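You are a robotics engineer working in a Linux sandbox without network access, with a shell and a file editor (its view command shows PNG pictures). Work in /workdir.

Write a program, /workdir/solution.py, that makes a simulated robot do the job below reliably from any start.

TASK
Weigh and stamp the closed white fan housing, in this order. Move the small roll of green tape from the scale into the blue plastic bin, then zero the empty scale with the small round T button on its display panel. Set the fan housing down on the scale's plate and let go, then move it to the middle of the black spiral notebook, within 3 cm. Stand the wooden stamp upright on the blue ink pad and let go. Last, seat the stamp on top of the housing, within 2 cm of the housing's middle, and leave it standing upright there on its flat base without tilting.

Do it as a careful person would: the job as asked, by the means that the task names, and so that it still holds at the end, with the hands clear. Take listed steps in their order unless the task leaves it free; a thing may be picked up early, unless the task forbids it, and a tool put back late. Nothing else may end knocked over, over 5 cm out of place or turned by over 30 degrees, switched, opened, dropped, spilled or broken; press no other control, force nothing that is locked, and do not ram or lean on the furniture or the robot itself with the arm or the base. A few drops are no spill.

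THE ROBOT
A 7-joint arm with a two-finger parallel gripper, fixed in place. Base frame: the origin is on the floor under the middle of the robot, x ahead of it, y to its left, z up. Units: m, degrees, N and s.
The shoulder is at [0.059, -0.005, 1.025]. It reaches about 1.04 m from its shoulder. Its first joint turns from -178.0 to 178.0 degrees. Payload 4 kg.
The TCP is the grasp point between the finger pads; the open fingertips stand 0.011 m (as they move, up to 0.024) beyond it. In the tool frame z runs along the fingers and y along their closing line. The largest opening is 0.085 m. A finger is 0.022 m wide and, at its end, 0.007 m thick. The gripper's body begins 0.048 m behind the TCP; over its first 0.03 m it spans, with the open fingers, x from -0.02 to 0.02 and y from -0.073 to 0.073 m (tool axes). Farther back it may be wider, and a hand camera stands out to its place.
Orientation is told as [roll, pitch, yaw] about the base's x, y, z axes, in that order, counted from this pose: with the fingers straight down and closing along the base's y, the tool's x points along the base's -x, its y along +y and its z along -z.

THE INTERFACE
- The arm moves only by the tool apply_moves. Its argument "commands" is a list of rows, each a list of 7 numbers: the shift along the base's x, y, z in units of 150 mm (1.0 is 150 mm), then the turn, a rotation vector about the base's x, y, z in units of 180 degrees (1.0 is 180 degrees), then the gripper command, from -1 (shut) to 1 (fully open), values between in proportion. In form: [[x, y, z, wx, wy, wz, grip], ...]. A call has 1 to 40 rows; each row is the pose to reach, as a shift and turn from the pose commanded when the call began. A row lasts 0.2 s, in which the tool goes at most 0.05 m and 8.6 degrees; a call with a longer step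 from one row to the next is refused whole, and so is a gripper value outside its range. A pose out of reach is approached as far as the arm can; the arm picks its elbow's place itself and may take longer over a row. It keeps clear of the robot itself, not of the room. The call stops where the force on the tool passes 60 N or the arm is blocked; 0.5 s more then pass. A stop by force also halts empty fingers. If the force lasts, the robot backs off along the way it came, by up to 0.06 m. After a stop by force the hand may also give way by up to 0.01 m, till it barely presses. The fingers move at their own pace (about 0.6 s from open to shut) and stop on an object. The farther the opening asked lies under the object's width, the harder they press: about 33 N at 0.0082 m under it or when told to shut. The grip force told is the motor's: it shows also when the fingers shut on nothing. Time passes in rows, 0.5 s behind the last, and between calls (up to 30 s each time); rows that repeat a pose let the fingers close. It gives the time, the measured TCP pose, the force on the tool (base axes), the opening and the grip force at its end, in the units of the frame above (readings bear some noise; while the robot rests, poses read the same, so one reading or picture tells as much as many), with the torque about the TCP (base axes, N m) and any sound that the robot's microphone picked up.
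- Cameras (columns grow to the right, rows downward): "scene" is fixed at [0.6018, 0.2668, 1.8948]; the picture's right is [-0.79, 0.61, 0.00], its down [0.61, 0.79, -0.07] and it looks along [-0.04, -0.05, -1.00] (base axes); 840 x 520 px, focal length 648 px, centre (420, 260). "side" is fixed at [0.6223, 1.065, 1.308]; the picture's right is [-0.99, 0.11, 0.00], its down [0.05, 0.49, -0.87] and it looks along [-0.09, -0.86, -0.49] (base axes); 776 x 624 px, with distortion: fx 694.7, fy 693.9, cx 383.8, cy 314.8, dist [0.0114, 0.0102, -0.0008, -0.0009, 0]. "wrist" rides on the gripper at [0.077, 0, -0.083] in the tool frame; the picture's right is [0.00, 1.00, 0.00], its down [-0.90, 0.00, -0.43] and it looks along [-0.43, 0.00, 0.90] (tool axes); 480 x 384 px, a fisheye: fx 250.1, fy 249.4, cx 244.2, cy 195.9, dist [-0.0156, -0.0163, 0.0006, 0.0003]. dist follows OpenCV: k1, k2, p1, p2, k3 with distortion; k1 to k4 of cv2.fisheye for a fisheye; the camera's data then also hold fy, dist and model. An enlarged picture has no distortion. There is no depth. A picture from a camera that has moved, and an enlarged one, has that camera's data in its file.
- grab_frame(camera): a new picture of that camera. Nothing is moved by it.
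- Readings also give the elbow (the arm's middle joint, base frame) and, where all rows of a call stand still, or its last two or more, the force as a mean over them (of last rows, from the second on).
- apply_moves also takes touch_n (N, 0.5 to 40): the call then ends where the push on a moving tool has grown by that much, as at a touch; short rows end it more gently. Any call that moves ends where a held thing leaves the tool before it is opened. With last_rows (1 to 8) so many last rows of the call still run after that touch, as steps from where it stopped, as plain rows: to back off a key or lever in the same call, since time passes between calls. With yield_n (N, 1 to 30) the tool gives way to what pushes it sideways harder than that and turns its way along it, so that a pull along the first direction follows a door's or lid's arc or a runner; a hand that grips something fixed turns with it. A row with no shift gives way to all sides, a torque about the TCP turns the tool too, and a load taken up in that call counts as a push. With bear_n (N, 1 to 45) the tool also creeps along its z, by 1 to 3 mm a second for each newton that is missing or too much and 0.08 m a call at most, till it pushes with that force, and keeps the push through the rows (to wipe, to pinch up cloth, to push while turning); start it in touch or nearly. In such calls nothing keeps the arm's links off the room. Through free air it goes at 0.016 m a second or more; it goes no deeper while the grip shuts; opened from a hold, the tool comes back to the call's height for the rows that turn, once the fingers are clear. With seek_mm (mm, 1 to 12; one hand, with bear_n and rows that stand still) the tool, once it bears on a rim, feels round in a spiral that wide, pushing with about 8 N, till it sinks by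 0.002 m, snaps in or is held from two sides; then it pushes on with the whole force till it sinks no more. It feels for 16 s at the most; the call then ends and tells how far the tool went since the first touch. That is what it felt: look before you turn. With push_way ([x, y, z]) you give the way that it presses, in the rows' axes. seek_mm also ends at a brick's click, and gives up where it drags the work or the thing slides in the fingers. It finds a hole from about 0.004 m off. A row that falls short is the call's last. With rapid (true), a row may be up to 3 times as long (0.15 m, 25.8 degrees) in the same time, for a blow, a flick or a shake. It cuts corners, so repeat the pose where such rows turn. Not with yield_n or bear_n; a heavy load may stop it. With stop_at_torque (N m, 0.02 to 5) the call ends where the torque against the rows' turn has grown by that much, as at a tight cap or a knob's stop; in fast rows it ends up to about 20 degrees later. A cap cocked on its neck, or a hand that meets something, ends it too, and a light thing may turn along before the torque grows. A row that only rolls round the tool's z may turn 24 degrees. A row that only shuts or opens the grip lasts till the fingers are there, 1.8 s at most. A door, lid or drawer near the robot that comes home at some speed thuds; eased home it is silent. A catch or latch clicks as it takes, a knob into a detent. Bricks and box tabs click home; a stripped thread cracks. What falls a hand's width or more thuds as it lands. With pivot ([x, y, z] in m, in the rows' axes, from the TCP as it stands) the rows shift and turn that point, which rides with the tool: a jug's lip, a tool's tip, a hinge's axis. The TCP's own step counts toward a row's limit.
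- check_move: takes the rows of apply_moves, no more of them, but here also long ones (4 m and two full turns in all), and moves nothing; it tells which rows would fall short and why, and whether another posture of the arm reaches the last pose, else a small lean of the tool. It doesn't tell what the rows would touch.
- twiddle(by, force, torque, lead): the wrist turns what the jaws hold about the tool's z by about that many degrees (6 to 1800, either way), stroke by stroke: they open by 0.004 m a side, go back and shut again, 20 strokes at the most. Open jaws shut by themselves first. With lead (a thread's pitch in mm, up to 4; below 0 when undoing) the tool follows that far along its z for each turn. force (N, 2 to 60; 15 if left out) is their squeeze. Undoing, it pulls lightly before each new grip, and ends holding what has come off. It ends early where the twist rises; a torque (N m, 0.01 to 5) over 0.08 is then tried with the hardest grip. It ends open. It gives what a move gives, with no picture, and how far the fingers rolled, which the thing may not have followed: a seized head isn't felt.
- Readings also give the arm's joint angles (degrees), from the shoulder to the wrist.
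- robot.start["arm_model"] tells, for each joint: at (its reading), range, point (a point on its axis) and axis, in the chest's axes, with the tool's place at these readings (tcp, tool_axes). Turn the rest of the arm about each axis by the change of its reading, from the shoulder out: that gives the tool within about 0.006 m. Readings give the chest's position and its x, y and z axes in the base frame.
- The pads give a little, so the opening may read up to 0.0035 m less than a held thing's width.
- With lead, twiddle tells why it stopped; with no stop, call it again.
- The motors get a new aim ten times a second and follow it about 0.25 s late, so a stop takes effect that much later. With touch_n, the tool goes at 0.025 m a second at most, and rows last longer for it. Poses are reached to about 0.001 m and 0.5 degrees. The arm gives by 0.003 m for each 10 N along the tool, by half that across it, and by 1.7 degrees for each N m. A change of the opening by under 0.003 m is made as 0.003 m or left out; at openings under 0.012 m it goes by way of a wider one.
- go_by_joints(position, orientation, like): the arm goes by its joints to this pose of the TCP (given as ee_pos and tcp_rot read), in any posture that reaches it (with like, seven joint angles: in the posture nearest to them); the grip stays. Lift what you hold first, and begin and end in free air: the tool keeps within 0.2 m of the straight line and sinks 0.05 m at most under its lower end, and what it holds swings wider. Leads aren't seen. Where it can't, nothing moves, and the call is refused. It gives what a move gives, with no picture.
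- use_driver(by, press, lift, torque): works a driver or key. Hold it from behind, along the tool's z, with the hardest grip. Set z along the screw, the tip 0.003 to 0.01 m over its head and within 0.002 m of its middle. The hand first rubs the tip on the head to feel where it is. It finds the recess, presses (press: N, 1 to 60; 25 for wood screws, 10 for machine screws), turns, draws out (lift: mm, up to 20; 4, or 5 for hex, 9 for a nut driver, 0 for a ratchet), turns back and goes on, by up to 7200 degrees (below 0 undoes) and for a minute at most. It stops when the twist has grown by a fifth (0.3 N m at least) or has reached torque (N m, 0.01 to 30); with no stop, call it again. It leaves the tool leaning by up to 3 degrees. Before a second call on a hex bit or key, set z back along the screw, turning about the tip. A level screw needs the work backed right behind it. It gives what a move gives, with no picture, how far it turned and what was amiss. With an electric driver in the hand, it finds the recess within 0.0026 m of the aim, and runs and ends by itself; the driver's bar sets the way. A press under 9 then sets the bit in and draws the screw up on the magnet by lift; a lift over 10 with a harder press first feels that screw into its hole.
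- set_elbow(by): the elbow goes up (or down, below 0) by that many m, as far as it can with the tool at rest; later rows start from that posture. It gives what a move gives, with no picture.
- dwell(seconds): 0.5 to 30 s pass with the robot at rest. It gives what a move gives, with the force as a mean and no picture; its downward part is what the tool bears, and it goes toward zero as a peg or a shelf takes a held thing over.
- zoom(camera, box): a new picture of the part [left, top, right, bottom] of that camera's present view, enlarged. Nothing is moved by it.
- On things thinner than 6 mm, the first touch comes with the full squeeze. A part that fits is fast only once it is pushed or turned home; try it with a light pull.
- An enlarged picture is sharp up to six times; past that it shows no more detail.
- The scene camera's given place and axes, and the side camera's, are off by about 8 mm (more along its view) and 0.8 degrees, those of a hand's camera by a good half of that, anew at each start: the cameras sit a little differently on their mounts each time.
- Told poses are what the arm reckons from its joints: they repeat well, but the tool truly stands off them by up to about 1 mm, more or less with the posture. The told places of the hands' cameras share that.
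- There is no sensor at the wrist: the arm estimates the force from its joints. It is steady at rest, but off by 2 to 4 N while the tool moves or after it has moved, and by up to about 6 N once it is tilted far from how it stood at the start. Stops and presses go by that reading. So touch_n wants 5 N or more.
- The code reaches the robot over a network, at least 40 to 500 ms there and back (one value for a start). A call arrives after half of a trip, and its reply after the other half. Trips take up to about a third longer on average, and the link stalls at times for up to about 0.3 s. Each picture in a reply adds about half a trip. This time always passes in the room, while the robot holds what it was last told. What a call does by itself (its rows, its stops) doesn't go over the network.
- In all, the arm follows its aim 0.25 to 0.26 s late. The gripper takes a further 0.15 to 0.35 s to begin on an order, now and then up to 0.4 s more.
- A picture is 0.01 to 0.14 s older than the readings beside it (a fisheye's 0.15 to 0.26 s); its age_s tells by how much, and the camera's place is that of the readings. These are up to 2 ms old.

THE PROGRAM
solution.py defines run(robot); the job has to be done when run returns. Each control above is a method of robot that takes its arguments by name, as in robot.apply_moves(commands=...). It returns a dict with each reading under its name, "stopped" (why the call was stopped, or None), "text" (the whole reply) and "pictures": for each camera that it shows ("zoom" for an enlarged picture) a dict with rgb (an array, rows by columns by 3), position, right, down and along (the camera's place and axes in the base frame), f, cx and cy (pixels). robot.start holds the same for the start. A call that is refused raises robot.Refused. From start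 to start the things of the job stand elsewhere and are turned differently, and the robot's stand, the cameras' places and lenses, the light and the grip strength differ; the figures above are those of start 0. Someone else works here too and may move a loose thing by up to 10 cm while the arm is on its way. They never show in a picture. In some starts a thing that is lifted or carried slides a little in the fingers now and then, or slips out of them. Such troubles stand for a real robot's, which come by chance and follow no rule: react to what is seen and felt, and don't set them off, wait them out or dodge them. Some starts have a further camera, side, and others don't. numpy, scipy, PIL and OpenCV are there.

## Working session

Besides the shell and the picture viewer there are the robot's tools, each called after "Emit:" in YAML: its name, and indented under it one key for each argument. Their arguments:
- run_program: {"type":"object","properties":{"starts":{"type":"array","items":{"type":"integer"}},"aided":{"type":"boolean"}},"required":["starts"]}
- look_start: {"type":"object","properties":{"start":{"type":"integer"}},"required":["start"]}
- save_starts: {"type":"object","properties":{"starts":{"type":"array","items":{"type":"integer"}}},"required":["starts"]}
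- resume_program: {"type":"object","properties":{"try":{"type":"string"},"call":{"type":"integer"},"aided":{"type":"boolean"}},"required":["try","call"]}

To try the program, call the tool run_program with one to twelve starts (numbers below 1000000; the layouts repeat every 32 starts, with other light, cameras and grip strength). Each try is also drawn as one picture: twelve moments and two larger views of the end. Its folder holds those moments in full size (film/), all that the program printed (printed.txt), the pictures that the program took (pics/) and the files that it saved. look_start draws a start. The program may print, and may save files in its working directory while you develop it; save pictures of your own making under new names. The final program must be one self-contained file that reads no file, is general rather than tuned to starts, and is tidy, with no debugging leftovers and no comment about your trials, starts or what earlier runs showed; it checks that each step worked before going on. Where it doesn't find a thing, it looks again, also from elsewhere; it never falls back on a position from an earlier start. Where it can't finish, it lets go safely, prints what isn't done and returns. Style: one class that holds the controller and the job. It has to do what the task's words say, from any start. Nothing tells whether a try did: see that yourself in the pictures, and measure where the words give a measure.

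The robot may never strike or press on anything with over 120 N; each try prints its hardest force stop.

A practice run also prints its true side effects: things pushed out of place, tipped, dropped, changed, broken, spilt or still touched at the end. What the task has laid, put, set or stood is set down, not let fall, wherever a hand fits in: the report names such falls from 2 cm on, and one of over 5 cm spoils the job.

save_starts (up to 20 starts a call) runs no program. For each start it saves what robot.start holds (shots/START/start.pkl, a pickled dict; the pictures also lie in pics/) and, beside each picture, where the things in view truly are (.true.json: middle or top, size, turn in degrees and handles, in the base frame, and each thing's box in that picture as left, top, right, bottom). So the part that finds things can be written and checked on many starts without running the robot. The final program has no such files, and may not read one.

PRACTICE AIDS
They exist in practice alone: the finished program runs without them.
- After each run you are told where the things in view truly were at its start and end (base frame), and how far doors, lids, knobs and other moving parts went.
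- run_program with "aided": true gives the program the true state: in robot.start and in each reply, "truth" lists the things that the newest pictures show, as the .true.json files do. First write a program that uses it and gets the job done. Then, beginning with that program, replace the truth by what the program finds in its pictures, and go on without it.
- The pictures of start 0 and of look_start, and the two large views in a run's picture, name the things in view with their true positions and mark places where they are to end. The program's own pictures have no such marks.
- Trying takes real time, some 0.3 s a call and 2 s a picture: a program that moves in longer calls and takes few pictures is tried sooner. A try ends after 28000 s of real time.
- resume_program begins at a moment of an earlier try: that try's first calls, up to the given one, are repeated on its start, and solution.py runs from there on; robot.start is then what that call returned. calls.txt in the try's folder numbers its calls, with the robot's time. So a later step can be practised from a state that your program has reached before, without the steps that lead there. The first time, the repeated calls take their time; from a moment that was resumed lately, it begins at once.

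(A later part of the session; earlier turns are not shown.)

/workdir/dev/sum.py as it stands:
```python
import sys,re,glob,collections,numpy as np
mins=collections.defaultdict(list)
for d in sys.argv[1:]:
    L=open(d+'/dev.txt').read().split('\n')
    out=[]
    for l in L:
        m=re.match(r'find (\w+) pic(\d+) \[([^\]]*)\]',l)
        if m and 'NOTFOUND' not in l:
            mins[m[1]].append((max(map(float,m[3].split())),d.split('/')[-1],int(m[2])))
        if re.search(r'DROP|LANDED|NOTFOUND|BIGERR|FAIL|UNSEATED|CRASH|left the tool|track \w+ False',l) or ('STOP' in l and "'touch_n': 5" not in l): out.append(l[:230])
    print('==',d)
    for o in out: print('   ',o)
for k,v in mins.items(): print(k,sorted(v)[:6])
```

Emit:
run_program:
  starts: [149,150,152,153,154,155,156,157,158,159,131,147]
  aided: true

```text
start 149: the program ran to its end; ended at 285 s after 126 calls; force stops 0; side effects: none; picture: runs/024_start149/film.png
truly, at the start (base frame, m): insulating tape middle [0.698, -0.05, 0.787], turned -90.0 degrees; parts bin middle [0.529, 0.192, 0.793], turned -38.0 degrees; bench scale tare button middle [0.594, -0.105, 0.779], slid to -0.0 (shut 0.0, open 0.002); closed fan housing middle [0.676, 0.369, 0.773], turned -90.0 degrees; bench scale pan top [0.698, -0.05, 0.778], turned -90.0 degrees; log book middle [0.402, 0.471, 0.766], turned -8.0 degrees; rubber stamp middle [0.329, -0.033, 0.798], turned -90.0 degrees; ink pad top [0.352, 0.082, 0.774], turned -2.0 degrees; ink pad middle [0.353, 0.118, 0.768], turned -2.0 degrees
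truly, at the end (base frame, m): insulating tape middle [0.534, 0.198, 0.773], turned -102.0 degrees; parts bin middle [0.529, 0.192, 0.793], turned -38.0 degrees; bench scale tare button middle [0.594, -0.105, 0.779], slid to -0.0 (shut 0.0, open 0.002); closed fan housing middle [0.403, 0.471, 0.786], turned -98.0 degrees; bench scale pan top [0.698, -0.05, 0.778], turned -90.0 degrees; log book middle [0.402, 0.471, 0.766], turned -8.0 degrees; rubber stamp middle [0.406, 0.464, 0.837], turned 82.0 degrees; ink pad top [0.352, 0.082, 0.774], turned -2.0 degrees; fan wheel middle [0.399, 0.401, 0.785], turned to -0.0 degrees (shut 0.0, open 360.0); lot card middle [0.4, 0.7, 0.761], turned -90.0 degrees; battery lead middle [0.622, 0.562, 0.762]; battery lead middle [0.607, 0.653, 0.762]; green-ringed battery plug middle [0.677, 0.528, 0.762], turned -53.0 degrees; ink pad middle [0.353, 0.118, 0.768], turned -2.0 degrees; green-ringed battery middle [0.735, 0.58, 0.769], turned -177.0 degrees; battery lead middle [0.611, 0.749, 0.762]
truly, parts that move: bench scale tare button slides from 0 (shut) to 2 (open) mm: -0 at the start, -0 to 2 on the way, -0 at the end; packing carton left flap turns from 0 (shut) to 130 (open) degrees: 100 at the start, 100 to 100 on the way, 100 at the end; packing carton front flap turns from 0 (shut) to 130 (open) degrees: 105 at the start, 105 to 105 on the way, 105 at the end; fan wheel turns from 0 (shut) to 360 (open) degrees: 0 at the start, -0.1 to 0.7 on the way, -0 at the end; run button slides from 0 (shut) to 4 (open) mm: -0 at the start, -0 to -0 on the way, -0 at the end; mode dial turns from -60 (shut) to 60 (open) degrees: -60 at the start, -60 to -60 on the way, -60 at the end; power switch turns from 0 (shut) to 90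 (open) degrees: 0 at the start, 0 to 0 on the way, 0 at the end; stop button slides from 0 (shut) to 4 (open) mm: -0 at the start, -0 to -0 on the way, -0 at the end
The job is done.

start 150: the program ran to its end; ended at 314 s after 135 calls; force stops 0; side effects: none; picture: runs/024_start150/film.png
truly, at the start (base frame, m): insulating tape middle [0.564, 0.494, 0.787], turned -45.0 degrees; parts bin middle [0.343, 0.614, 0.793], turned -156.0 degrees; bench scale tare button middle [0.529, 0.381, 0.779], slid to -0.0 (shut 0.0, open 0.002); closed fan housing middle [0.14, 0.739, 0.773], turned -45.0 degrees; bench scale pan top [0.564, 0.494, 0.778], turned -45.0 degrees; log book middle [0.014, 0.597, 0.766], turned -150.0 degrees; rubber stamp middle [0.213, 0.426, 0.798], turned -45.0 degrees; ink pad top [0.396, 0.33, 0.774], turned 129.0 degrees
truly, at the end (base frame, m): insulating tape middle [0.347, 0.605, 0.773], turned -79.0 degrees; parts bin middle [0.343, 0.614, 0.793], turned -156.0 degrees; bench scale tare button middle [0.529, 0.381, 0.779], slid to -0.0 (shut 0.0, open 0.002); closed fan housing middle [0.013, 0.596, 0.786], turned -61.0 degrees; bench scale pan top [0.564, 0.494, 0.778], turned -45.0 degrees; log book middle [0.014, 0.597, 0.766], turned -150.0 degrees; rubber stamp middle [0.021, 0.592, 0.837], turned -60.0 degrees; ink pad top [0.396, 0.33, 0.774], turned 129.0 degrees; fan wheel middle [0.052, 0.538, 0.785], turned to -2.1 degrees (shut 0.0, open 360.0); battery lead middle [0.078, 0.872, 0.762]; lot card middle [-0.177, 0.813, 0.761], turned -45.0 degrees; battery lead middle [0.003, 0.926, 0.762]
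truly, parts that move: bench scale tare button slides from 0 (shut) to 2 (open) mm: -0 at the start, -0 to 2 on the way, -0 at the end; fan wheel turns from 0 (shut) to 360 (open) degrees: 0 at the start, -2.1 to 0 on the way, -2.1 at the end; speed dial turns from -50 (shut) to 50 (open) degrees: 0 at the start, 0 to 0 on the way, 0 at the end; emergency stop slides from 0 (shut) to 5 (open) mm: 0 at the start, 0 to 0 on the way, 0 at the end; reset button slides from 0 (shut) to 4 (open) mm: -0 at the start, -0 to -0 on the way, -0 at the end; packing carton left flap turns from 0 (shut) to 130 (open) degrees: 100 at the start, 100 to 100 on the way, 100 at the end; stop button slides from 0 (shut) to 4 (open) mm: -0 at the start, -0 to -0 on the way, -0 at the end; start button slides from 0 (shut) to 4 (open) mm: -0 at the start, -0 to -0 on the way, -0 at the end
The housing slipped out of the fingers.
The job is done.

start 152: the program ran to its end; ended at 315 s after 134 calls; force stops 0; side effects: none; picture: runs/024_start152/film.png
truly, at the start (base frame, m): insulating tape middle [0.698, 0.0, 0.787], turned -90.0 degrees; parts bin middle [0.756, 0.264, 0.793], turned -97.0 degrees; bench scale tare button middle [0.594, -0.055, 0.779], slid to -0.0 (shut 0.0, open 0.002); closed fan housing middle [0.58, 0.287, 0.773], turned -90.0 degrees; bench scale pan top [0.698, 0.0, 0.778], turned -90.0 degrees; log book middle [0.386, 0.473, 0.766], turned 148.0 degrees; rubber stamp middle [0.486, 0.287, 0.798], turned -90.0 degrees; ink pad top [0.395, -0.097, 0.774], turned 9.0 degrees; ink pad middle [0.389, -0.061, 0.768], turned 9.0 degrees; fan wheel middle [0.586, 0.218, 0.772], turned to -0.0 degrees (shut 0.0, open 360.0); bench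 scale middle [0.68, 0.0, 0.769], turned -90.0 degrees
truly, at the end (base frame, m): insulating tape middle [0.74, 0.264, 0.773], turned 2.0 degrees; parts bin middle [0.756, 0.264, 0.793], turned -97.0 degrees; bench scale tare button middle [0.594, -0.055, 0.779], slid to -0.0 (shut 0.0, open 0.002); closed fan housing middle [0.382, 0.469, 0.786], turned -121.0 degrees; bench scale pan top [0.698, 0.0, 0.778], turned -90.0 degrees; log book middle [0.386, 0.473, 0.766], turned 148.0 degrees; rubber stamp middle [0.382, 0.462, 0.837], turned -121.0 degrees; ink pad top [0.395, -0.097, 0.774], turned 9.0 degrees; fan wheel middle [0.351, 0.407, 0.785], turned to 0.1 degrees (shut 0.0, open 360.0); battery lead middle [0.622, 0.612, 0.762]; lot card middle [0.4, 0.75, 0.761], turned -90.0 degrees; green-ringed battery plug middle [0.677, 0.578, 0.762], turned -53.0 degrees; battery lead middle [0.607, 0.703, 0.762]; green-ringed battery middle [0.735, 0.63, 0.769], turned -177.0 degrees
truly, parts that move: bench scale tare button slides from 0 (shut) to 2 (open) mm: -0 at the start, -0 to 2 on the way, -0 at the end; fan wheel turns from 0 (shut) to 360 (open) degrees: -0 at the start, -0 to 1.6 on the way, 0.1 at the end; speed dial turns from -50 (shut) to 50 (open) degrees: 0 at the start, 0 to 0 on the way, 0 at the end; emergency stop slides from 0 (shut) to 5 (open) mm: 0 at the start, 0 to 0 on the way, 0 at the end; reset button slides from 0 (shut) to 4 (open) mm: -0 at the start, -0 to -0 on the way, -0 at the end; stop button slides from 0 (shut) to 4 (open) mm: -0 at the start, -0 to -0 on the way, -0 at the end; packing carton left flap turns from 0 (shut) to 130 (open) degrees: 100 at the start, 100 to 100 on the way, 100 at the end; main switch turns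 from 0 (shut) to 90 (open) degrees: 0 at the start, 0 to 0 on the way, 0 at the end
The job is done.

start 153: the program ran to its end; ended at 274 s after 122 calls; force stops 0; side effects: none; picture: runs/024_start153/film.png
truly, at the start (base frame, m): insulating tape middle [0.698, 0.0, 0.787], turned -90.0 degrees; parts bin middle [0.732, 0.241, 0.793], turned 156.0 degrees; bench scale tare button middle [0.594, -0.055, 0.779], slid to -0.0 (shut 0.0, open 0.002); closed fan housing middle [0.652, 0.459, 0.773], turned -90.0 degrees; bench scale pan top [0.698, 0.0, 0.778], turned -90.0 degrees; log book middle [0.416, 0.545, 0.766], turned -45.0 degrees; rubber stamp middle [0.535, 0.352, 0.798], turned -90.0 degrees; ink pad top [0.361, 0.168, 0.774], turned -144.0 degrees; ink pad middle [0.382, 0.139, 0.768], turned -144.0 degrees; bench scale middle [0.68, 0.0, 0.769], turned -90.0 degrees
truly, at the end (base frame, m): insulating tape middle [0.73, 0.262, 0.773], turned -115.0 degrees; parts bin middle [0.732, 0.241, 0.793], turned 156.0 degrees; bench scale tare button middle [0.594, -0.055, 0.779], slid to -0.0 (shut 0.0, open 0.002); closed fan housing middle [0.418, 0.544, 0.786], turned -135.0 degrees; bench scale pan top [0.698, 0.0, 0.778], turned -90.0 degrees; log book middle [0.416, 0.545, 0.766], turned -45.0 degrees; rubber stamp middle [0.417, 0.536, 0.837], turned -135.0 degrees; ink pad top [0.361, 0.168, 0.774], turned -144.0 degrees; fan wheel middle [0.373, 0.491, 0.785], turned to 0.6 degrees (shut 0.0, open 360.0); lot card middle [0.4, 0.75, 0.761], turned -90.0 degrees; battery lead middle [0.622, 0.612, 0.762]; battery lead middle [0.607, 0.702, 0.762]; white-ringed battery plug middle [0.627, 0.68, 0.762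], turned 20.0 degrees; green-ringed battery plug middle [0.677, 0.578, 0.762], turned -53.0 degrees; green-ringed battery middle [0.735, 0.63, 0.769], turned -177.0 degrees; battery lead middle [0.611, 0.799, 0.762]
truly, parts that move: bench scale tare button slides from 0 (shut) to 2 (open) mm: -0 at the start, -0 to 2 on the way, -0 at the end; packing carton left flap turns from 0 (shut) to 130 (open) degrees: 100 at the start, 100 to 100 on the way, 100 at the end; emergency stop slides from 0 (shut) to 5 (open) mm: 0 at the start, 0 to 0 on the way, 0 at the end; reset button slides from 0 (shut) to 4 (open) mm: -0 at the start, -0 to -0 on the way, -0 at the end; speed dial turns from -50 (shut) to 50 (open) degrees: 0 at the start, 0 to 0 on the way, 0 at the end; stop button slides from 0 (shut) to 4 (open) mm: -0 at the start, -0 to -0 on the way, -0 at the end; start button slides from 0 (shut) to 4 (open) mm: -0 at the start, -0 to -0 on the way, -0 at the end; packing carton front flap turns from 0 (shut) to 130 (open) degrees: 105 at the start, 105 to 105 on the way, 105 at the end
The job is done.

start 154: the program ran to its end; ended at 334 s after 134 calls; force stops 0; side effects: none; picture: runs/024_start154/film.png
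truly, at the start (base frame, m): insulating tape middle [0.748, -0.05, 0.787], turned -90.0 degrees; parts bin middle [0.847, 0.15, 0.793], turned 55.0 degrees; bench scale tare button middle [0.644, -0.105, 0.779], slid to -0.0 (shut 0.0, open 0.002); closed fan housing middle [0.723, 0.384, 0.773], turned -90.0 degrees; bench scale pan top [0.748, -0.05, 0.778], turned -90.0 degrees; log book middle [0.44, 0.497, 0.766], turned -14.0 degrees; rubber stamp middle [0.368, 0.092, 0.798], turned -90.0 degrees; ink pad top [0.537, 0.116, 0.774], turned 70.0 degrees; ink pad middle [0.503, 0.128, 0.768], turned 70.0 degrees
truly, at the end (base frame, m): insulating tape middle [0.839, 0.151, 0.773], turned -26.0 degrees; parts bin middle [0.847, 0.15, 0.793], turned 55.0 degrees; bench scale tare button middle [0.644, -0.105, 0.779], slid to -0.0 (shut 0.0, open 0.002); closed fan housing middle [0.443, 0.496, 0.786], turned -104.0 degrees; bench scale pan top [0.748, -0.05, 0.778], turned -90.0 degrees; log book middle [0.44, 0.497, 0.766], turned -14.0 degrees; rubber stamp middle [0.446, 0.49, 0.837], turned -104.0 degrees; ink pad top [0.537, 0.116, 0.774], turned 70.0 degrees; fan wheel middle [0.432, 0.427, 0.785], turned to 1.0 degrees (shut 0.0, open 360.0); lot card middle [0.45, 0.7, 0.761], turned -90.0 degrees; battery lead middle [0.672, 0.562, 0.762]; battery lead middle [0.657, 0.652, 0.762]; white-ringed battery plug middle [0.677, 0.63, 0.762], turned 20.0 degrees; green-ringed battery plug middle [0.727, 0.528, 0.762], turned -53.0 degrees; ink pad middle [0.503, 0.128, 0.768], turned 70.0 degrees; battery lead middle [0.661, 0.749, 0.762]
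truly, parts that move: bench scale tare button slides from 0 (shut) to 2 (open) mm: -0 at the start, -0 to 2 on the way, -0 at the end; speed dial turns from -50 (shut) to 50 (open) degrees: 0 at the start, 0 to 0 on the way, 0 at the end; reset button slides from 0 (shut) to 4 (open) mm: -0 at the start, -0 to -0 on the way, -0 at the end; emergency stop slides from 0 (shut) to 5 (open) mm: 0 at the start, 0 to 0 on the way, 0 at the end; packing carton left flap turns from 0 (shut) to 130 (open) degrees: 100 at the start, 100 to 100 on the way, 100 at the end; stop button slides from 0 (shut) to 4 (open) mm: -0 at the start, -0 to -0 on the way, -0 at the end; start button slides from 0 (shut) to 4 (open) mm: -0 at the start, -0 to -0 on the way, -0 at the end; main switch turns from 0 (shut) to 90 (open) degrees: 0 at the start, 0 to 0 on the way, 0 at the end
The job is done.

start 155: the program ran to its end; ended at 285 s after 130 calls; force stops 0; side effects: none; picture: runs/024_start155/film.png
truly, at the start (base frame, m): insulating tape middle [0.529, 0.6, 0.787], turned -45.0 degrees; parts bin middle [0.378, 0.819, 0.793], turned 172.0 degrees; bench scale tare button middle [0.494, 0.487, 0.779], slid to -0.0 (shut 0.0, open 0.002); closed fan housing middle [0.148, 0.825, 0.773], turned -45.0 degrees; bench scale pan top [0.529, 0.6, 0.778], turned -45.0 degrees; log book middle [0.069, 0.615, 0.766], turned 121.0 degrees; rubber stamp middle [0.356, 0.536, 0.798], turned -45.0 degrees; ink pad top [0.309, 0.375, 0.774], turned 172.0 degrees
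truly, at the end (base frame, m): insulating tape middle [0.368, 0.822, 0.773], turned -34.0 degrees; parts bin middle [0.378, 0.819, 0.793], turned 172.0 degrees; bench scale tare button middle [0.494, 0.487, 0.779], slid to -0.0 (shut 0.0, open 0.002); closed fan housing middle [0.068, 0.617, 0.786], turned -149.0 degrees; bench scale pan top [0.529, 0.6, 0.778], turned -45.0 degrees; log book middle [0.069, 0.615, 0.766], turned 121.0 degrees; rubber stamp middle [0.065, 0.612, 0.837], turned -149.0 degrees; ink pad top [0.309, 0.375, 0.774], turned 172.0 degrees; fan wheel middle [0.011, 0.577, 0.785], turned to 1.0 degrees (shut 0.0, open 360.0); ink pad middle [0.304, 0.34, 0.768], turned 172.0 degrees; battery lead middle [0.043, 0.978, 0.762]; green-ringed battery plug middle [0.105, 0.993, 0.762], turned -8.0 degrees
truly, parts that move: bench scale tare button slides from 0 (shut) to 2 (open) mm: -0 at the start, -0 to 2 on the way, -0 at the end; packing carton left flap turns from 0 (shut) to 130 (open) degrees: 100 at the start, 100 to 100 on the way, 100 at the end; emergency stop slides from 0 (shut) to 5 (open) mm: 0 at the start, 0 to 0 on the way, 0 at the end; speed dial turns from -50 (shut) to 50 (open) degrees: 0 at the start, 0 to 0 on the way, 0 at the end; reset button slides from 0 (shut) to 4 (open) mm: -0 at the start, -0 to -0 on the way, -0 at the end; stop button slides from 0 (shut) to 4 (open) mm: -0 at the start, -0 to -0 on the way, -0 at the end; start button slides from 0 (shut) to 4 (open) mm: -0 at the start, -0 to -0 on the way, -0 at the end; fan wheel turns from 0 (shut) to 360 (open) degrees: 0 at the start, 0 to 1 on the way, 1 at the end
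The job is done.

start 156: the program ran to its end; ended at 333 s after 126 calls; force stops 0; side effects: none; picture: runs/024_start156/film.png
truly, at the start (base frame, m): insulating tape middle [0.748, 0.0, 0.787], turned -90.0 degrees; parts bin middle [0.746, 0.202, 0.793], turned -99.0 degrees; bench scale tare button middle [0.644, -0.055, 0.779], slid to -0.0 (shut 0.0, open 0.002); closed fan housing middle [0.552, 0.344, 0.773], turned -90.0 degrees; bench scale pan top [0.748, 0.0, 0.778], turned -90.0 degrees; log book middle [0.405, 0.435, 0.766], turned -179.0 degrees; rubber stamp middle [0.432, 0.206, 0.798], turned -90.0 degrees; ink pad top [0.406, -0.046, 0.774], turned -112.0 degrees
truly, at the end (base frame, m): insulating tape middle [0.754, 0.189, 0.773], turned -31.0 degrees; parts bin middle [0.746, 0.202, 0.793], turned -99.0 degrees; bench scale tare button middle [0.644, -0.055, 0.779], slid to -0.0 (shut 0.0, open 0.002); closed fan housing middle [0.405, 0.435, 0.786], turned -89.0 degrees; bench scale pan top [0.748, 0.0, 0.778], turned -90.0 degrees; log book middle [0.405, 0.435, 0.766], turned -179.0 degrees; rubber stamp middle [0.411, 0.428, 0.837], turned -89.0 degrees; ink pad top [0.406, -0.046, 0.774], turned -112.0 degrees; fan wheel middle [0.412, 0.365, 0.785], turned to 0.0 degrees (shut 0.0, open 360.0); lot card middle [0.45, 0.75, 0.761], turned -90.0 degrees; battery lead middle [0.672, 0.612, 0.762]; battery lead middle [0.657, 0.703, 0.762]
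truly, parts that move: bench scale tare button slides from 0 (shut) to 2 (open) mm: -0 at the start, -0 to 2 on the way, -0 at the end; fan wheel turns from 0 (shut) to 360 (open) degrees: -0 at the start, -0.1 to 0.5 on the way, 0 at the end; speed dial turns from -50 (shut) to 50 (open) degrees: 0 at the start, 0 to 0 on the way, 0 at the end; reset button slides from 0 (shut) to 4 (open) mm: -0 at the start, -0 to -0 on the way, -0 at the end; emergency stop slides from 0 (shut) to 5 (open) mm: 0 at the start, 0 to 0 on the way, 0 at the end; packing carton left flap turns from 0 (shut) to 130 (open) degrees: 100 at the start, 100 to 100 on the way, 100 at the end; stop button slides from 0 (shut) to 4 (open) mm: -0 at the start, -0 to -0 on the way, -0 at the end; start button slides from 0 (shut) to 4 (open) mm: -0 at the start, -0 to -0 on the way, -0 at the end
The job is done.

start 157: the program ran to its end; ended at 312 s after 130 calls; force stops 0; side effects: none; picture: runs/024_start157/film.png
truly, at the start (base frame, m): insulating tape middle [0.698, 0.05, 0.787], turned -90.0 degrees; parts bin middle [0.808, 0.256, 0.793], turned -114.0 degrees; bench scale tare button middle [0.594, -0.005, 0.779], slid to -0.0 (shut 0.0, open 0.002); closed fan housing middle [0.568, 0.327, 0.773], turned -90.0 degrees; bench scale pan top [0.698, 0.05, 0.778], turned -90.0 degrees; log book middle [0.379, 0.444, 0.766], turned -7.0 degrees; rubber stamp middle [0.464, 0.241, 0.798], turned -90.0 degrees; ink pad top [0.333, 0.099, 0.774], turned -91.0 degrees; fan wheel middle [0.573, 0.258, 0.772], turned to 0.0 degrees (shut 0.0, open 360.0); ink pad middle [0.369, 0.099, 0.768], turned -91.0 degrees
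truly, at the end (base frame, m): insulating tape middle [0.788, 0.262, 0.773], turned 8.0 degrees; parts bin middle [0.808, 0.256, 0.793], turned -114.0 degrees; bench scale tare button middle [0.594, -0.005, 0.779], slid to -0.0 (shut 0.0, open 0.002); closed fan housing middle [0.383, 0.444, 0.786], turned -97.0 degrees; bench scale pan top [0.698, 0.05, 0.778], turned -90.0 degrees; log book middle [0.379, 0.444, 0.766], turned -7.0 degrees; rubber stamp middle [0.388, 0.437, 0.837], turned -97.0 degrees; ink pad top [0.333, 0.099, 0.774], turned -91.0 degrees; fan wheel middle [0.38, 0.374, 0.785], turned to 0.3 degrees (shut 0.0, open 360.0); ink pad middle [0.369, 0.099, 0.768], turned -91.0 degrees; battery lead middle [0.622, 0.662, 0.762]; green-ringed battery plug middle [0.677, 0.628, 0.762], turned -53.0 degrees; lot card middle [0.4, 0.8, 0.761], turned -90.0 degrees; white-ringed battery plug middle [0.628, 0.73, 0.762], turned 20.0 degrees; battery lead middle [0.607, 0.752, 0.762]
truly, parts that move: bench scale tare button slides from 0 (shut) to 2 (open) mm: -0 at the start, -0 to 2 on the way, -0 at the end; fan wheel turns from 0 (shut) to 360 (open) degrees: 0 at the start, 0 to 0.7 on the way, 0.3 at the end; packing carton left flap turns from 0 (shut) to 130 (open) degrees: 100 at the start, 100 to 100 on the way, 100 at the end; emergency stop slides from 0 (shut) to 5 (open) mm: 0 at the start, 0 to 0 on the way, 0 at the end; reset button slides from 0 (shut) to 4 (open) mm: -0 at the start, -0 to -0 on the way, -0 at the end; speed dial turns from -50 (shut) to 50 (open) degrees: 0 at the start, 0 to 0 on the way, 0 at the end; stop button slides from 0 (shut) to 4 (open) mm: -0 at the start, -0 to -0 on the way, -0 at the end; start button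 slides from 0 (shut) to 4 (open) mm: -0 at the start, -0 to -0 on the way, -0 at the end
The job is done.

start 158: the program ran to its end; ended at 288 s after 126 calls; force stops 0; side effects: none; picture: runs/024_start158/film.png
truly, at the start (base frame, m): insulating tape middle [0.564, 0.494, 0.787], turned -45.0 degrees; parts bin middle [0.331, 0.495, 0.793], turned 139.0 degrees; bench scale tare button middle [0.529, 0.381, 0.779], slid to -0.0 (shut 0.0, open 0.002); closed fan housing middle [0.225, 0.807, 0.773], turned -45.0 degrees; bench scale pan top [0.564, 0.494, 0.778], turned -45.0 degrees; log book middle [0.03, 0.576, 0.766], turned -57.0 degrees; rubber stamp middle [0.233, 0.284, 0.798], turned -45.0 degrees; ink pad top [0.378, 0.207, 0.774], turned -25.0 degrees
truly, at the end (base frame, m): insulating tape middle [0.342, 0.507, 0.773], turned 10.0 degrees; parts bin middle [0.331, 0.495, 0.793], turned 139.0 degrees; bench scale tare button middle [0.529, 0.381, 0.779], slid to -0.0 (shut 0.0, open 0.002); closed fan housing middle [0.031, 0.573, 0.786], turned -132.0 degrees; bench scale pan top [0.564, 0.494, 0.778], turned -45.0 degrees; log book middle [0.03, 0.576, 0.766], turned -57.0 degrees; rubber stamp middle [0.03, 0.565, 0.837], turned 49.0 degrees; ink pad top [0.378, 0.207, 0.774], turned -25.0 degrees; fan wheel middle [-0.012, 0.518, 0.785], turned to 1.0 degrees (shut 0.0, open 360.0); battery lead middle [0.078, 0.872, 0.762]; lot card middle [-0.177, 0.813, 0.761], turned -45.0 degrees; battery lead middle [0.003, 0.926, 0.762]
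truly, parts that move: bench scale tare button slides from 0 (shut) to 2 (open) mm: -0 at the start, -0 to 2 on the way, -0 at the end; packing carton left flap turns from 0 (shut) to 130 (open) degrees: 100 at the start, 100 to 100 on the way, 100 at the end; speed dial turns from -50 (shut) to 50 (open) degrees: 0 at the start, 0 to 0 on the way, 0 at the end; start button slides from 0 (shut) to 4 (open) mm: -0 at the start, -0 to -0 on the way, -0 at the end; main switch turns from 0 (shut) to 90 (open) degrees: 0 at the start, 0 to 0 on the way, 0 at the end; packing carton front flap turns from 0 (shut) to 130 (open) degrees: 105 at the start, 105 to 105 on the way, 105 at the end; fan wheel turns from 0 (shut) to 360 (open) degrees: 0 at the start, 0 to 1 on the way, 1 at the end; emergency stop slides from 0 (shut) to 5 (open) mm: 0 at the start, 0 to 0 on the way, 0 at the end
The job is done.

start 159: the program ran to its end; ended at 357 s after 126 calls; force stops 0; side effects: none; picture: runs/024_start159/film.png
truly, at the start (base frame, m): insulating tape middle [0.748, 0.0, 0.787], turned -90.0 degrees; parts bin middle [0.611, 0.21, 0.793], turned 86.0 degrees; bench scale tare button middle [0.644, -0.055, 0.779], slid to -0.0 (shut 0.0, open 0.002); closed fan housing middle [0.686, 0.435, 0.773], turned -90.0 degrees; bench scale pan top [0.748, 0.0, 0.778], turned -90.0 degrees; log book middle [0.452, 0.566, 0.766], turned 85.0 degrees; rubber stamp middle [0.453, 0.197, 0.798], turned -90.0 degrees; ink pad top [0.494, -0.022, 0.774], turned 108.0 degrees; ink pad middle [0.46, -0.033, 0.768], turned 108.0 degrees; packing carton front flap middle [0.783, -0.33, 0.896], turned to 105.0 degrees (shut 0.0, open 130.0); bench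 scale middle [0.73, 0.0, 0.769], turned -90.0 degrees
truly, at the end (base frame, m): insulating tape middle [0.603, 0.211, 0.773], turned 15.0 degrees; parts bin middle [0.611, 0.21, 0.793], turned 86.0 degrees; bench scale tare button middle [0.644, -0.055, 0.779], slid to -0.0 (shut 0.0, open 0.002); closed fan housing middle [0.452, 0.567, 0.786], turned -170.0 degrees; bench scale pan top [0.748, 0.0, 0.778], turned -90.0 degrees; log book middle [0.452, 0.566, 0.766], turned 85.0 degrees; rubber stamp middle [0.447, 0.563, 0.837], turned -170.0 degrees; ink pad top [0.494, -0.022, 0.774], turned 108.0 degrees; fan wheel middle [0.385, 0.55, 0.785], turned to 1.1 degrees (shut 0.0, open 360.0); lot card middle [0.45, 0.75, 0.761], turned -90.0 degrees; battery lead middle [0.672, 0.612, 0.762]; battery lead middle [0.657, 0.702, 0.762]; white-ringed battery plug middle [0.677, 0.68, 0.762], turned 20.0 degrees; green-ringed battery plug middle [0.727, 0.578, 0.762], turned -53.0 degrees; battery lead middle [0.661, 0.799, 0.762]; green-ringed battery middle [0.785, 0.63, 0.769], turned -177.0 degrees
truly, parts that move: bench scale tare button slides from 0 (shut) to 2 (open) mm: -0 at the start, -0 to 2 on the way, -0 at the end; packing carton front flap turns from 0 (shut) to 130 (open) degrees: 105 at the start, 105 to 105 on the way, 105 at the end; speed dial turns from -50 (shut) to 50 (open) degrees: 0 at the start, 0 to 0 on the way, 0 at the end; emergency stop slides from 0 (shut) to 5 (open) mm: 0 at the start, 0 to 0 on the way, 0 at the end; reset button slides from 0 (shut) to 4 (open) mm: -0 at the start, -0 to -0 on the way, -0 at the end; packing carton left flap turns from 0 (shut) to 130 (open) degrees: 100 at the start, 100 to 100 on the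 way, 100 at the end; start button slides from 0 (shut) to 4 (open) mm: -0 at the start, -0 to -0 on the way, -0 at the end; main switch turns from 0 (shut) to 90 (open) degrees: 0 at the start, 0 to 0 on the way, 0 at the end
The job is done.

start 131: the program ran to its end; ended at 317 s after 126 calls; force stops 0; side effects: none; picture: runs/024_start131/film.png
truly, at the start (base frame, m): insulating tape middle [0.748, 0.0, 0.787], turned -90.0 degrees; parts bin middle [0.564, 0.222, 0.793], turned -1.0 degrees; bench scale tare button middle [0.644, -0.055, 0.779], slid to -0.0 (shut 0.0, open 0.002); closed fan housing middle [0.534, 0.666, 0.773], turned -90.0 degrees; bench scale pan top [0.748, 0.0, 0.778], turned -90.0 degrees; log book middle [0.404, 0.421, 0.766], turned 2.0 degrees; rubber stamp middle [0.669, 0.345, 0.798], turned -90.0 degrees; ink pad top [0.4, -0.107, 0.774], turned 11.0 degrees; ink pad middle [0.393, -0.071, 0.768], turned 11.0 degrees
truly, at the end (base frame, m): insulating tape middle [0.563, 0.205, 0.773], turned -100.0 degrees; parts bin middle [0.564, 0.222, 0.793], turned -1.0 degrees; bench scale tare button middle [0.644, -0.055, 0.779], slid to -0.0 (shut 0.0, open 0.002); closed fan housing middle [0.405, 0.421, 0.786], turned -88.0 degrees; bench scale pan top [0.748, 0.0, 0.778], turned -90.0 degrees; log book middle [0.404, 0.421, 0.766], turned 2.0 degrees; rubber stamp middle [0.408, 0.415, 0.837], turned -88.0 degrees; ink pad top [0.4, -0.107, 0.774], turned 11.0 degrees; fan wheel middle [0.413, 0.352, 0.785], turned to 0.2 degrees (shut 0.0, open 360.0); battery lead middle [0.672, 0.612, 0.762]; lot card middle [0.45, 0.75, 0.761], turned -90.0 degrees; green-ringed battery plug middle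 [0.727, 0.578, 0.762], turned -53.0 degrees; white-ringed battery plug middle [0.677, 0.68, 0.762], turned 20.0 degrees; battery lead middle [0.657, 0.703, 0.762]
truly, parts that move: bench scale tare button slides from 0 (shut) to 2 (open) mm: -0 at the start, -0 to 2 on the way, -0 at the end; speed dial turns from -50 (shut) to 50 (open) degrees: 0 at the start, 0 to 0 on the way, 0 at the end; reset button slides from 0 (shut) to 4 (open) mm: -0 at the start, -0 to -0 on the way, -0 at the end; emergency stop slides from 0 (shut) to 5 (open) mm: 0 at the start, 0 to 0 on the way, 0 at the end; packing carton left flap turns from 0 (shut) to 130 (open) degrees: 100 at the start, 100 to 100 on the way, 100 at the end; stop button slides from 0 (shut) to 4 (open) mm: -0 at the start, -0 to -0 on the way, -0 at the end; start button slides from 0 (shut) to 4 (open) mm: -0 at the start, -0 to -0 on the way, -0 at the end; main switch turns from 0 (shut) to 90 (open) degrees: 0 at the start, 0 to 0 on the way, 0 at the end
The job is done.

start 147: the program ran to its end; ended at 250 s after 122 calls; force stops 0; side effects: none; picture: runs/024_start147/film.png
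truly, at the start (base frame, m): insulating tape middle [0.529, 0.529, 0.787], turned -45.0 degrees; parts bin middle [0.371, 0.643, 0.793], turned 40.0 degrees; bench scale tare button middle [0.494, 0.417, 0.779], slid to -0.0 (shut 0.0, open 0.002); closed fan housing middle [0.178, 0.78, 0.773], turned -45.0 degrees; bench scale pan top [0.529, 0.529, 0.778], turned -45.0 degrees; log book middle [0.018, 0.573, 0.766], turned 31.0 degrees; rubber stamp middle [0.208, 0.623, 0.798], turned -45.0 degrees; ink pad top [0.231, 0.47, 0.774], turned -105.0 degrees
truly, at the end (base frame, m): insulating tape middle [0.365, 0.652, 0.773], turned -40.0 degrees; parts bin middle [0.371, 0.643, 0.793], turned 40.0 degrees; bench scale tare button middle [0.494, 0.417, 0.779], slid to -0.0 (shut 0.0, open 0.002); closed fan housing middle [0.02, 0.572, 0.786], turned -59.0 degrees; bench scale pan top [0.529, 0.529, 0.778], turned -45.0 degrees; log book middle [0.018, 0.573, 0.766], turned 31.0 degrees; rubber stamp middle [0.028, 0.57, 0.837], turned -59.0 degrees; ink pad top [0.231, 0.47, 0.774], turned -105.0 degrees; fan wheel middle [0.06, 0.516, 0.785], turned to 0.1 degrees (shut 0.0, open 360.0); ink pad middle [0.265, 0.461, 0.768], turned -105.0 degrees; battery lead middle [0.042, 0.908, 0.762]; lot card middle [-0.212, 0.848, 0.761], turned -45.0 degrees; green-ringed battery plug middle [0.105, 0.922, 0.762], turned -8.0 degrees
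truly, parts that move: bench scale tare button slides from 0 (shut) to 2 (open) mm: -0 at the start, -0 to 2 on the way, -0 at the end; packing carton left flap turns from 0 (shut) to 130 (open) degrees: 100 at the start, 100 to 100 on the way, 100 at the end; reset button slides from 0 (shut) to 4 (open) mm: -0 at the start, -0 to -0 on the way, -0 at the end; emergency stop slides from 0 (shut) to 5 (open) mm: 0 at the start, 0 to 0 on the way, 0 at the end; speed dial turns from -50 (shut) to 50 (open) degrees: 0 at the start, 0 to 0 on the way, 0 at the end; stop button slides from 0 (shut) to 4 (open) mm: -0 at the start, -0 to -0 on the way, -0 at the end; start button slides from 0 (shut) to 4 (open) mm: -0 at the start, -0 to -0 on the way, -0 at the end; fan wheel turns from 0 (shut) to 360 (open) degrees: 0 at the start, 0 to 0.5 on the way, 0.1 at the end
The job is done.
```

```bash
cd /workdir; python dev/sum.py runs/024_start* | grep -v "'touch_n': 7} ee=.*w=0.0 " | cut -c1-220 | head -60; grep -h JOINTS runs/024*/dev.txt | cut -c1-120; cat dev/rdrop.sh src/z_rdrop.py; dev/rdrop.sh "[('tape','bin'),('stamp','pad'),('stamp','housing')]" 7
```

```text
== runs/024_start131
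== runs/024_start147
    find stamp pic3 [0.11] 0.6s NOTFOUND
== runs/024_start149
     0.6  0.98 1.02 0.89 0.9  1.01 1.05 0.91 0.7  1.04 0.83 1.1  0.49 1.26] 0.7s NOTFOUND
    find housing pic42 [0.88 1.15 0.79 1.47 1.48 1.47 0.96 0.99 0.9  1.   1.48] 1.5s at [0.4035 0.4704 0.7801] yaw -98 tilt 0 d=3.4 ERR [ 0.5 -0.6  6.6] truetilt 0 BIGERR
== runs/024_start150
      #47 t=116.3 n=32  ee=[0.1521, 0.6857, 0.8884] err=[-410.5  203.1   52.8] w=0.0204 F=[-0.8, -0.8, -0.2] j=[74, 57, -14, 46, 4, 71, 50] STOP stopped in row 7: the held thing left the tool; the commanded pose is now t
    put housing PUTFAIL
== runs/024_start152
    pick tape PICKFAIL
== runs/024_start153
== runs/024_start154
     -0.08] 0.6s NOTFOUND
     0.72 0.86 0.89 0.91 0.87 0.79 0.84 1.17 0.81 0.93 0.61 1.14 0.77 1.28] 0.7s NOTFOUND
    pick housing PICKFAIL
== runs/024_start155
    find stamp pic3 [-0.09] 0.2s NOTFOUND
    pick housing PICKFAIL
== runs/024_start156
     0.67 0.96 0.97 1.03 1.02 0.76 0.71 1.1  0.97 1.08 0.82 1.06 0.67 1.13] 1.7s NOTFOUND
== runs/024_start157
    pick tape PICKFAIL
== runs/024_start158
    find stamp pic3 [-0.2] 0.1s NOTFOUND
== runs/024_start159
scale [(1.37, '024_start149', 16), (1.47, '024_start150', 21), (1.53, '024_start149', 9), (1.53, '024_start150', 10), (1.57, '024_start149', 11), (1.58, '024_start149', 18)]
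notebook [(0.98, '024_start149', 23), (1.08, '024_start147', 23), (1.14, '024_start149', 25), (1.15, '024_start149', 37), (1.17, '024_start149', 46), (1.19, '024_start150', 28)]
pad [(1.48, '024_start156', 33), (1.51, '024_start156', 26), (1.52, '024_start156', 35), (1.54, '024_start147', 26), (1.54, '024_start149', 33), (1.55, '024_start147', 0)]
bin [(1.4, '024_start147', 6), (1.46, '024_start150', 6), (1.48, '024_start149', 2), (1.48, '024_start150', 8), (1.51, '024_start149', 6), (1.56, '024_start149', 8)]
housing [(1.26, '024_start149', 21), (1.3, '024_start149', 17), (1.32, '024_start156', 42), (1.37, '024_start150', 26), (1.41, '024_start147', 22), (1.41, '024_start154', 46)]
tape [(1.42, '024_start149', 0), (1.52, '024_start158', 0), (1.65, '024_start159', 0), (1.67, '024_start159', 5), (1.72, '024_start149', 4), (1.73, '024_start131', 0)]
  #2 t=35.2 JOINTS ee=[0.4558, 0.1396, 1.0601] j=[21, 15, 3, 86, -1, 79, 1] 
  #2 t=20.8 JOINTS ee=[0.2705, 0.3635, 1.0603] j=[59, 15, 0, 86, 0, 79, 0] 
  #2 t=36.6 JOINTS ee=[0.2963, 0.3473, 1.0604] j=[55, 15, -1, 86, 0, 79, 0] 
  #2 t=22.8 JOINTS ee=[0.2705, 0.3634, 1.0602] j=[60, 16, 1, 86, 0, 79, 1] 
  #2 t=34.4 JOINTS ee=[0.4778, 0.044, 1.06] j=[6, 15, 0, 86, 0, 79, 0] 
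  #2 t=37.9 JOINTS ee=[0.477, 0.0449, 1.0597] j=[5, 15, -2, 86, 1, 79, 0] 
  #2 t=33.9 JOINTS ee=[0.4795, -0.0256, 1.0598] j=[-5, 16, -1, 86, 0, 79, 0] 
  #2 t=20.7 JOINTS ee=[0.2703, 0.3632, 1.0603] j=[60, 15, 0, 86, 0, 79, 0] 
  #2 t=36.2 JOINTS ee=[0.2695, 0.3636, 1.0598] j=[60, 15, 1, 86, 0, 79, 1] 
  #2 t=38.3 JOINTS ee=[0.4125, 0.2282, 1.06] j=[33, 15, 1, 86, 0, 79, 0] 
  #2 t=30.9 JOINTS ee=[0.2701, 0.3639, 1.06] j=[61, 15, 2, 86, -1, 79, 1] 
  #2 t=36.6 JOINTS ee=[0.4581, -0.1333, 1.06] j=[-16, 15, 4, 86, -1, 79, 1] 
#!/bin/bash
# usage: dev/rdrop.sh "[('housing','scale'),...]" SEED
cd /workdir; dev/build.sh src/z_dev.py; sed "s/__DROPS__/$1/; s/__SEED__/$2/" src/z_rdrop.py >> solution.py; python -m py_compile solution.py

# development only: let go of the load at a random point of a carry, to practise the recovery
PLAN=eval("""__DROPS__""")
_follow=Dev.follow; _hover=Dev.hover
def hover(s,spot,t):
    if not hasattr(s,'rng'):
        s.rng=np.random.default_rng(int(abs(s.robot.start['ee_pos'][0]*1e5+s.robot.start['ee_pos'][1]*1e6))+__SEED__); s.plan=list(PLAN)
    s.armed=(s.held,t) in s.plan
    if s.armed: s.plan.remove((s.held,t))
    return _hover(s,spot,t)
def follow(s,poses,**k):
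    if not getattr(s,'armed',False): return _follow(s,poses,**k)
    s.armed=False; n=s.held; poses=poses[:38]; cut=int(s.rng.integers(2,len(poses)-4)); poses=poses[:cut+4]
    turns=Rotation.from_matrix([p[:3,:3]@s.pose[:3,:3].T for p in poses]).as_rotvec()/np.pi
    wide=2*min(s.width+0.025,WIDEST)/WIDEST-1
    rows=[[*(p[:3,3]-s.pose[:3,3])/0.15,*t,-1 if i<cut else wide] for i,(p,t) in enumerate(zip(poses,turns))]
    at=poses[min(cut+1,len(poses)-1)]@s.in_hand
    log('DROP',n,'at',np.round(at[:3,3],3),'height',round(at[2,3]-s.bench,3),'tilt',round(tilt_of(at)))
    s.note(s.robot.apply_moves(commands=np.array(rows).tolist())); s.robot.dwell(seconds=1.5)
    s.view('scene'); log('LANDED',[(q['name'],q['centre'],q.get('tilt'),q.get('yaw')) for q in s.robot.last['truth'] if NAMES.get(q['name'])==n])
    return 'dropped'
Dev.hover=hover; Dev.follow=follow
```

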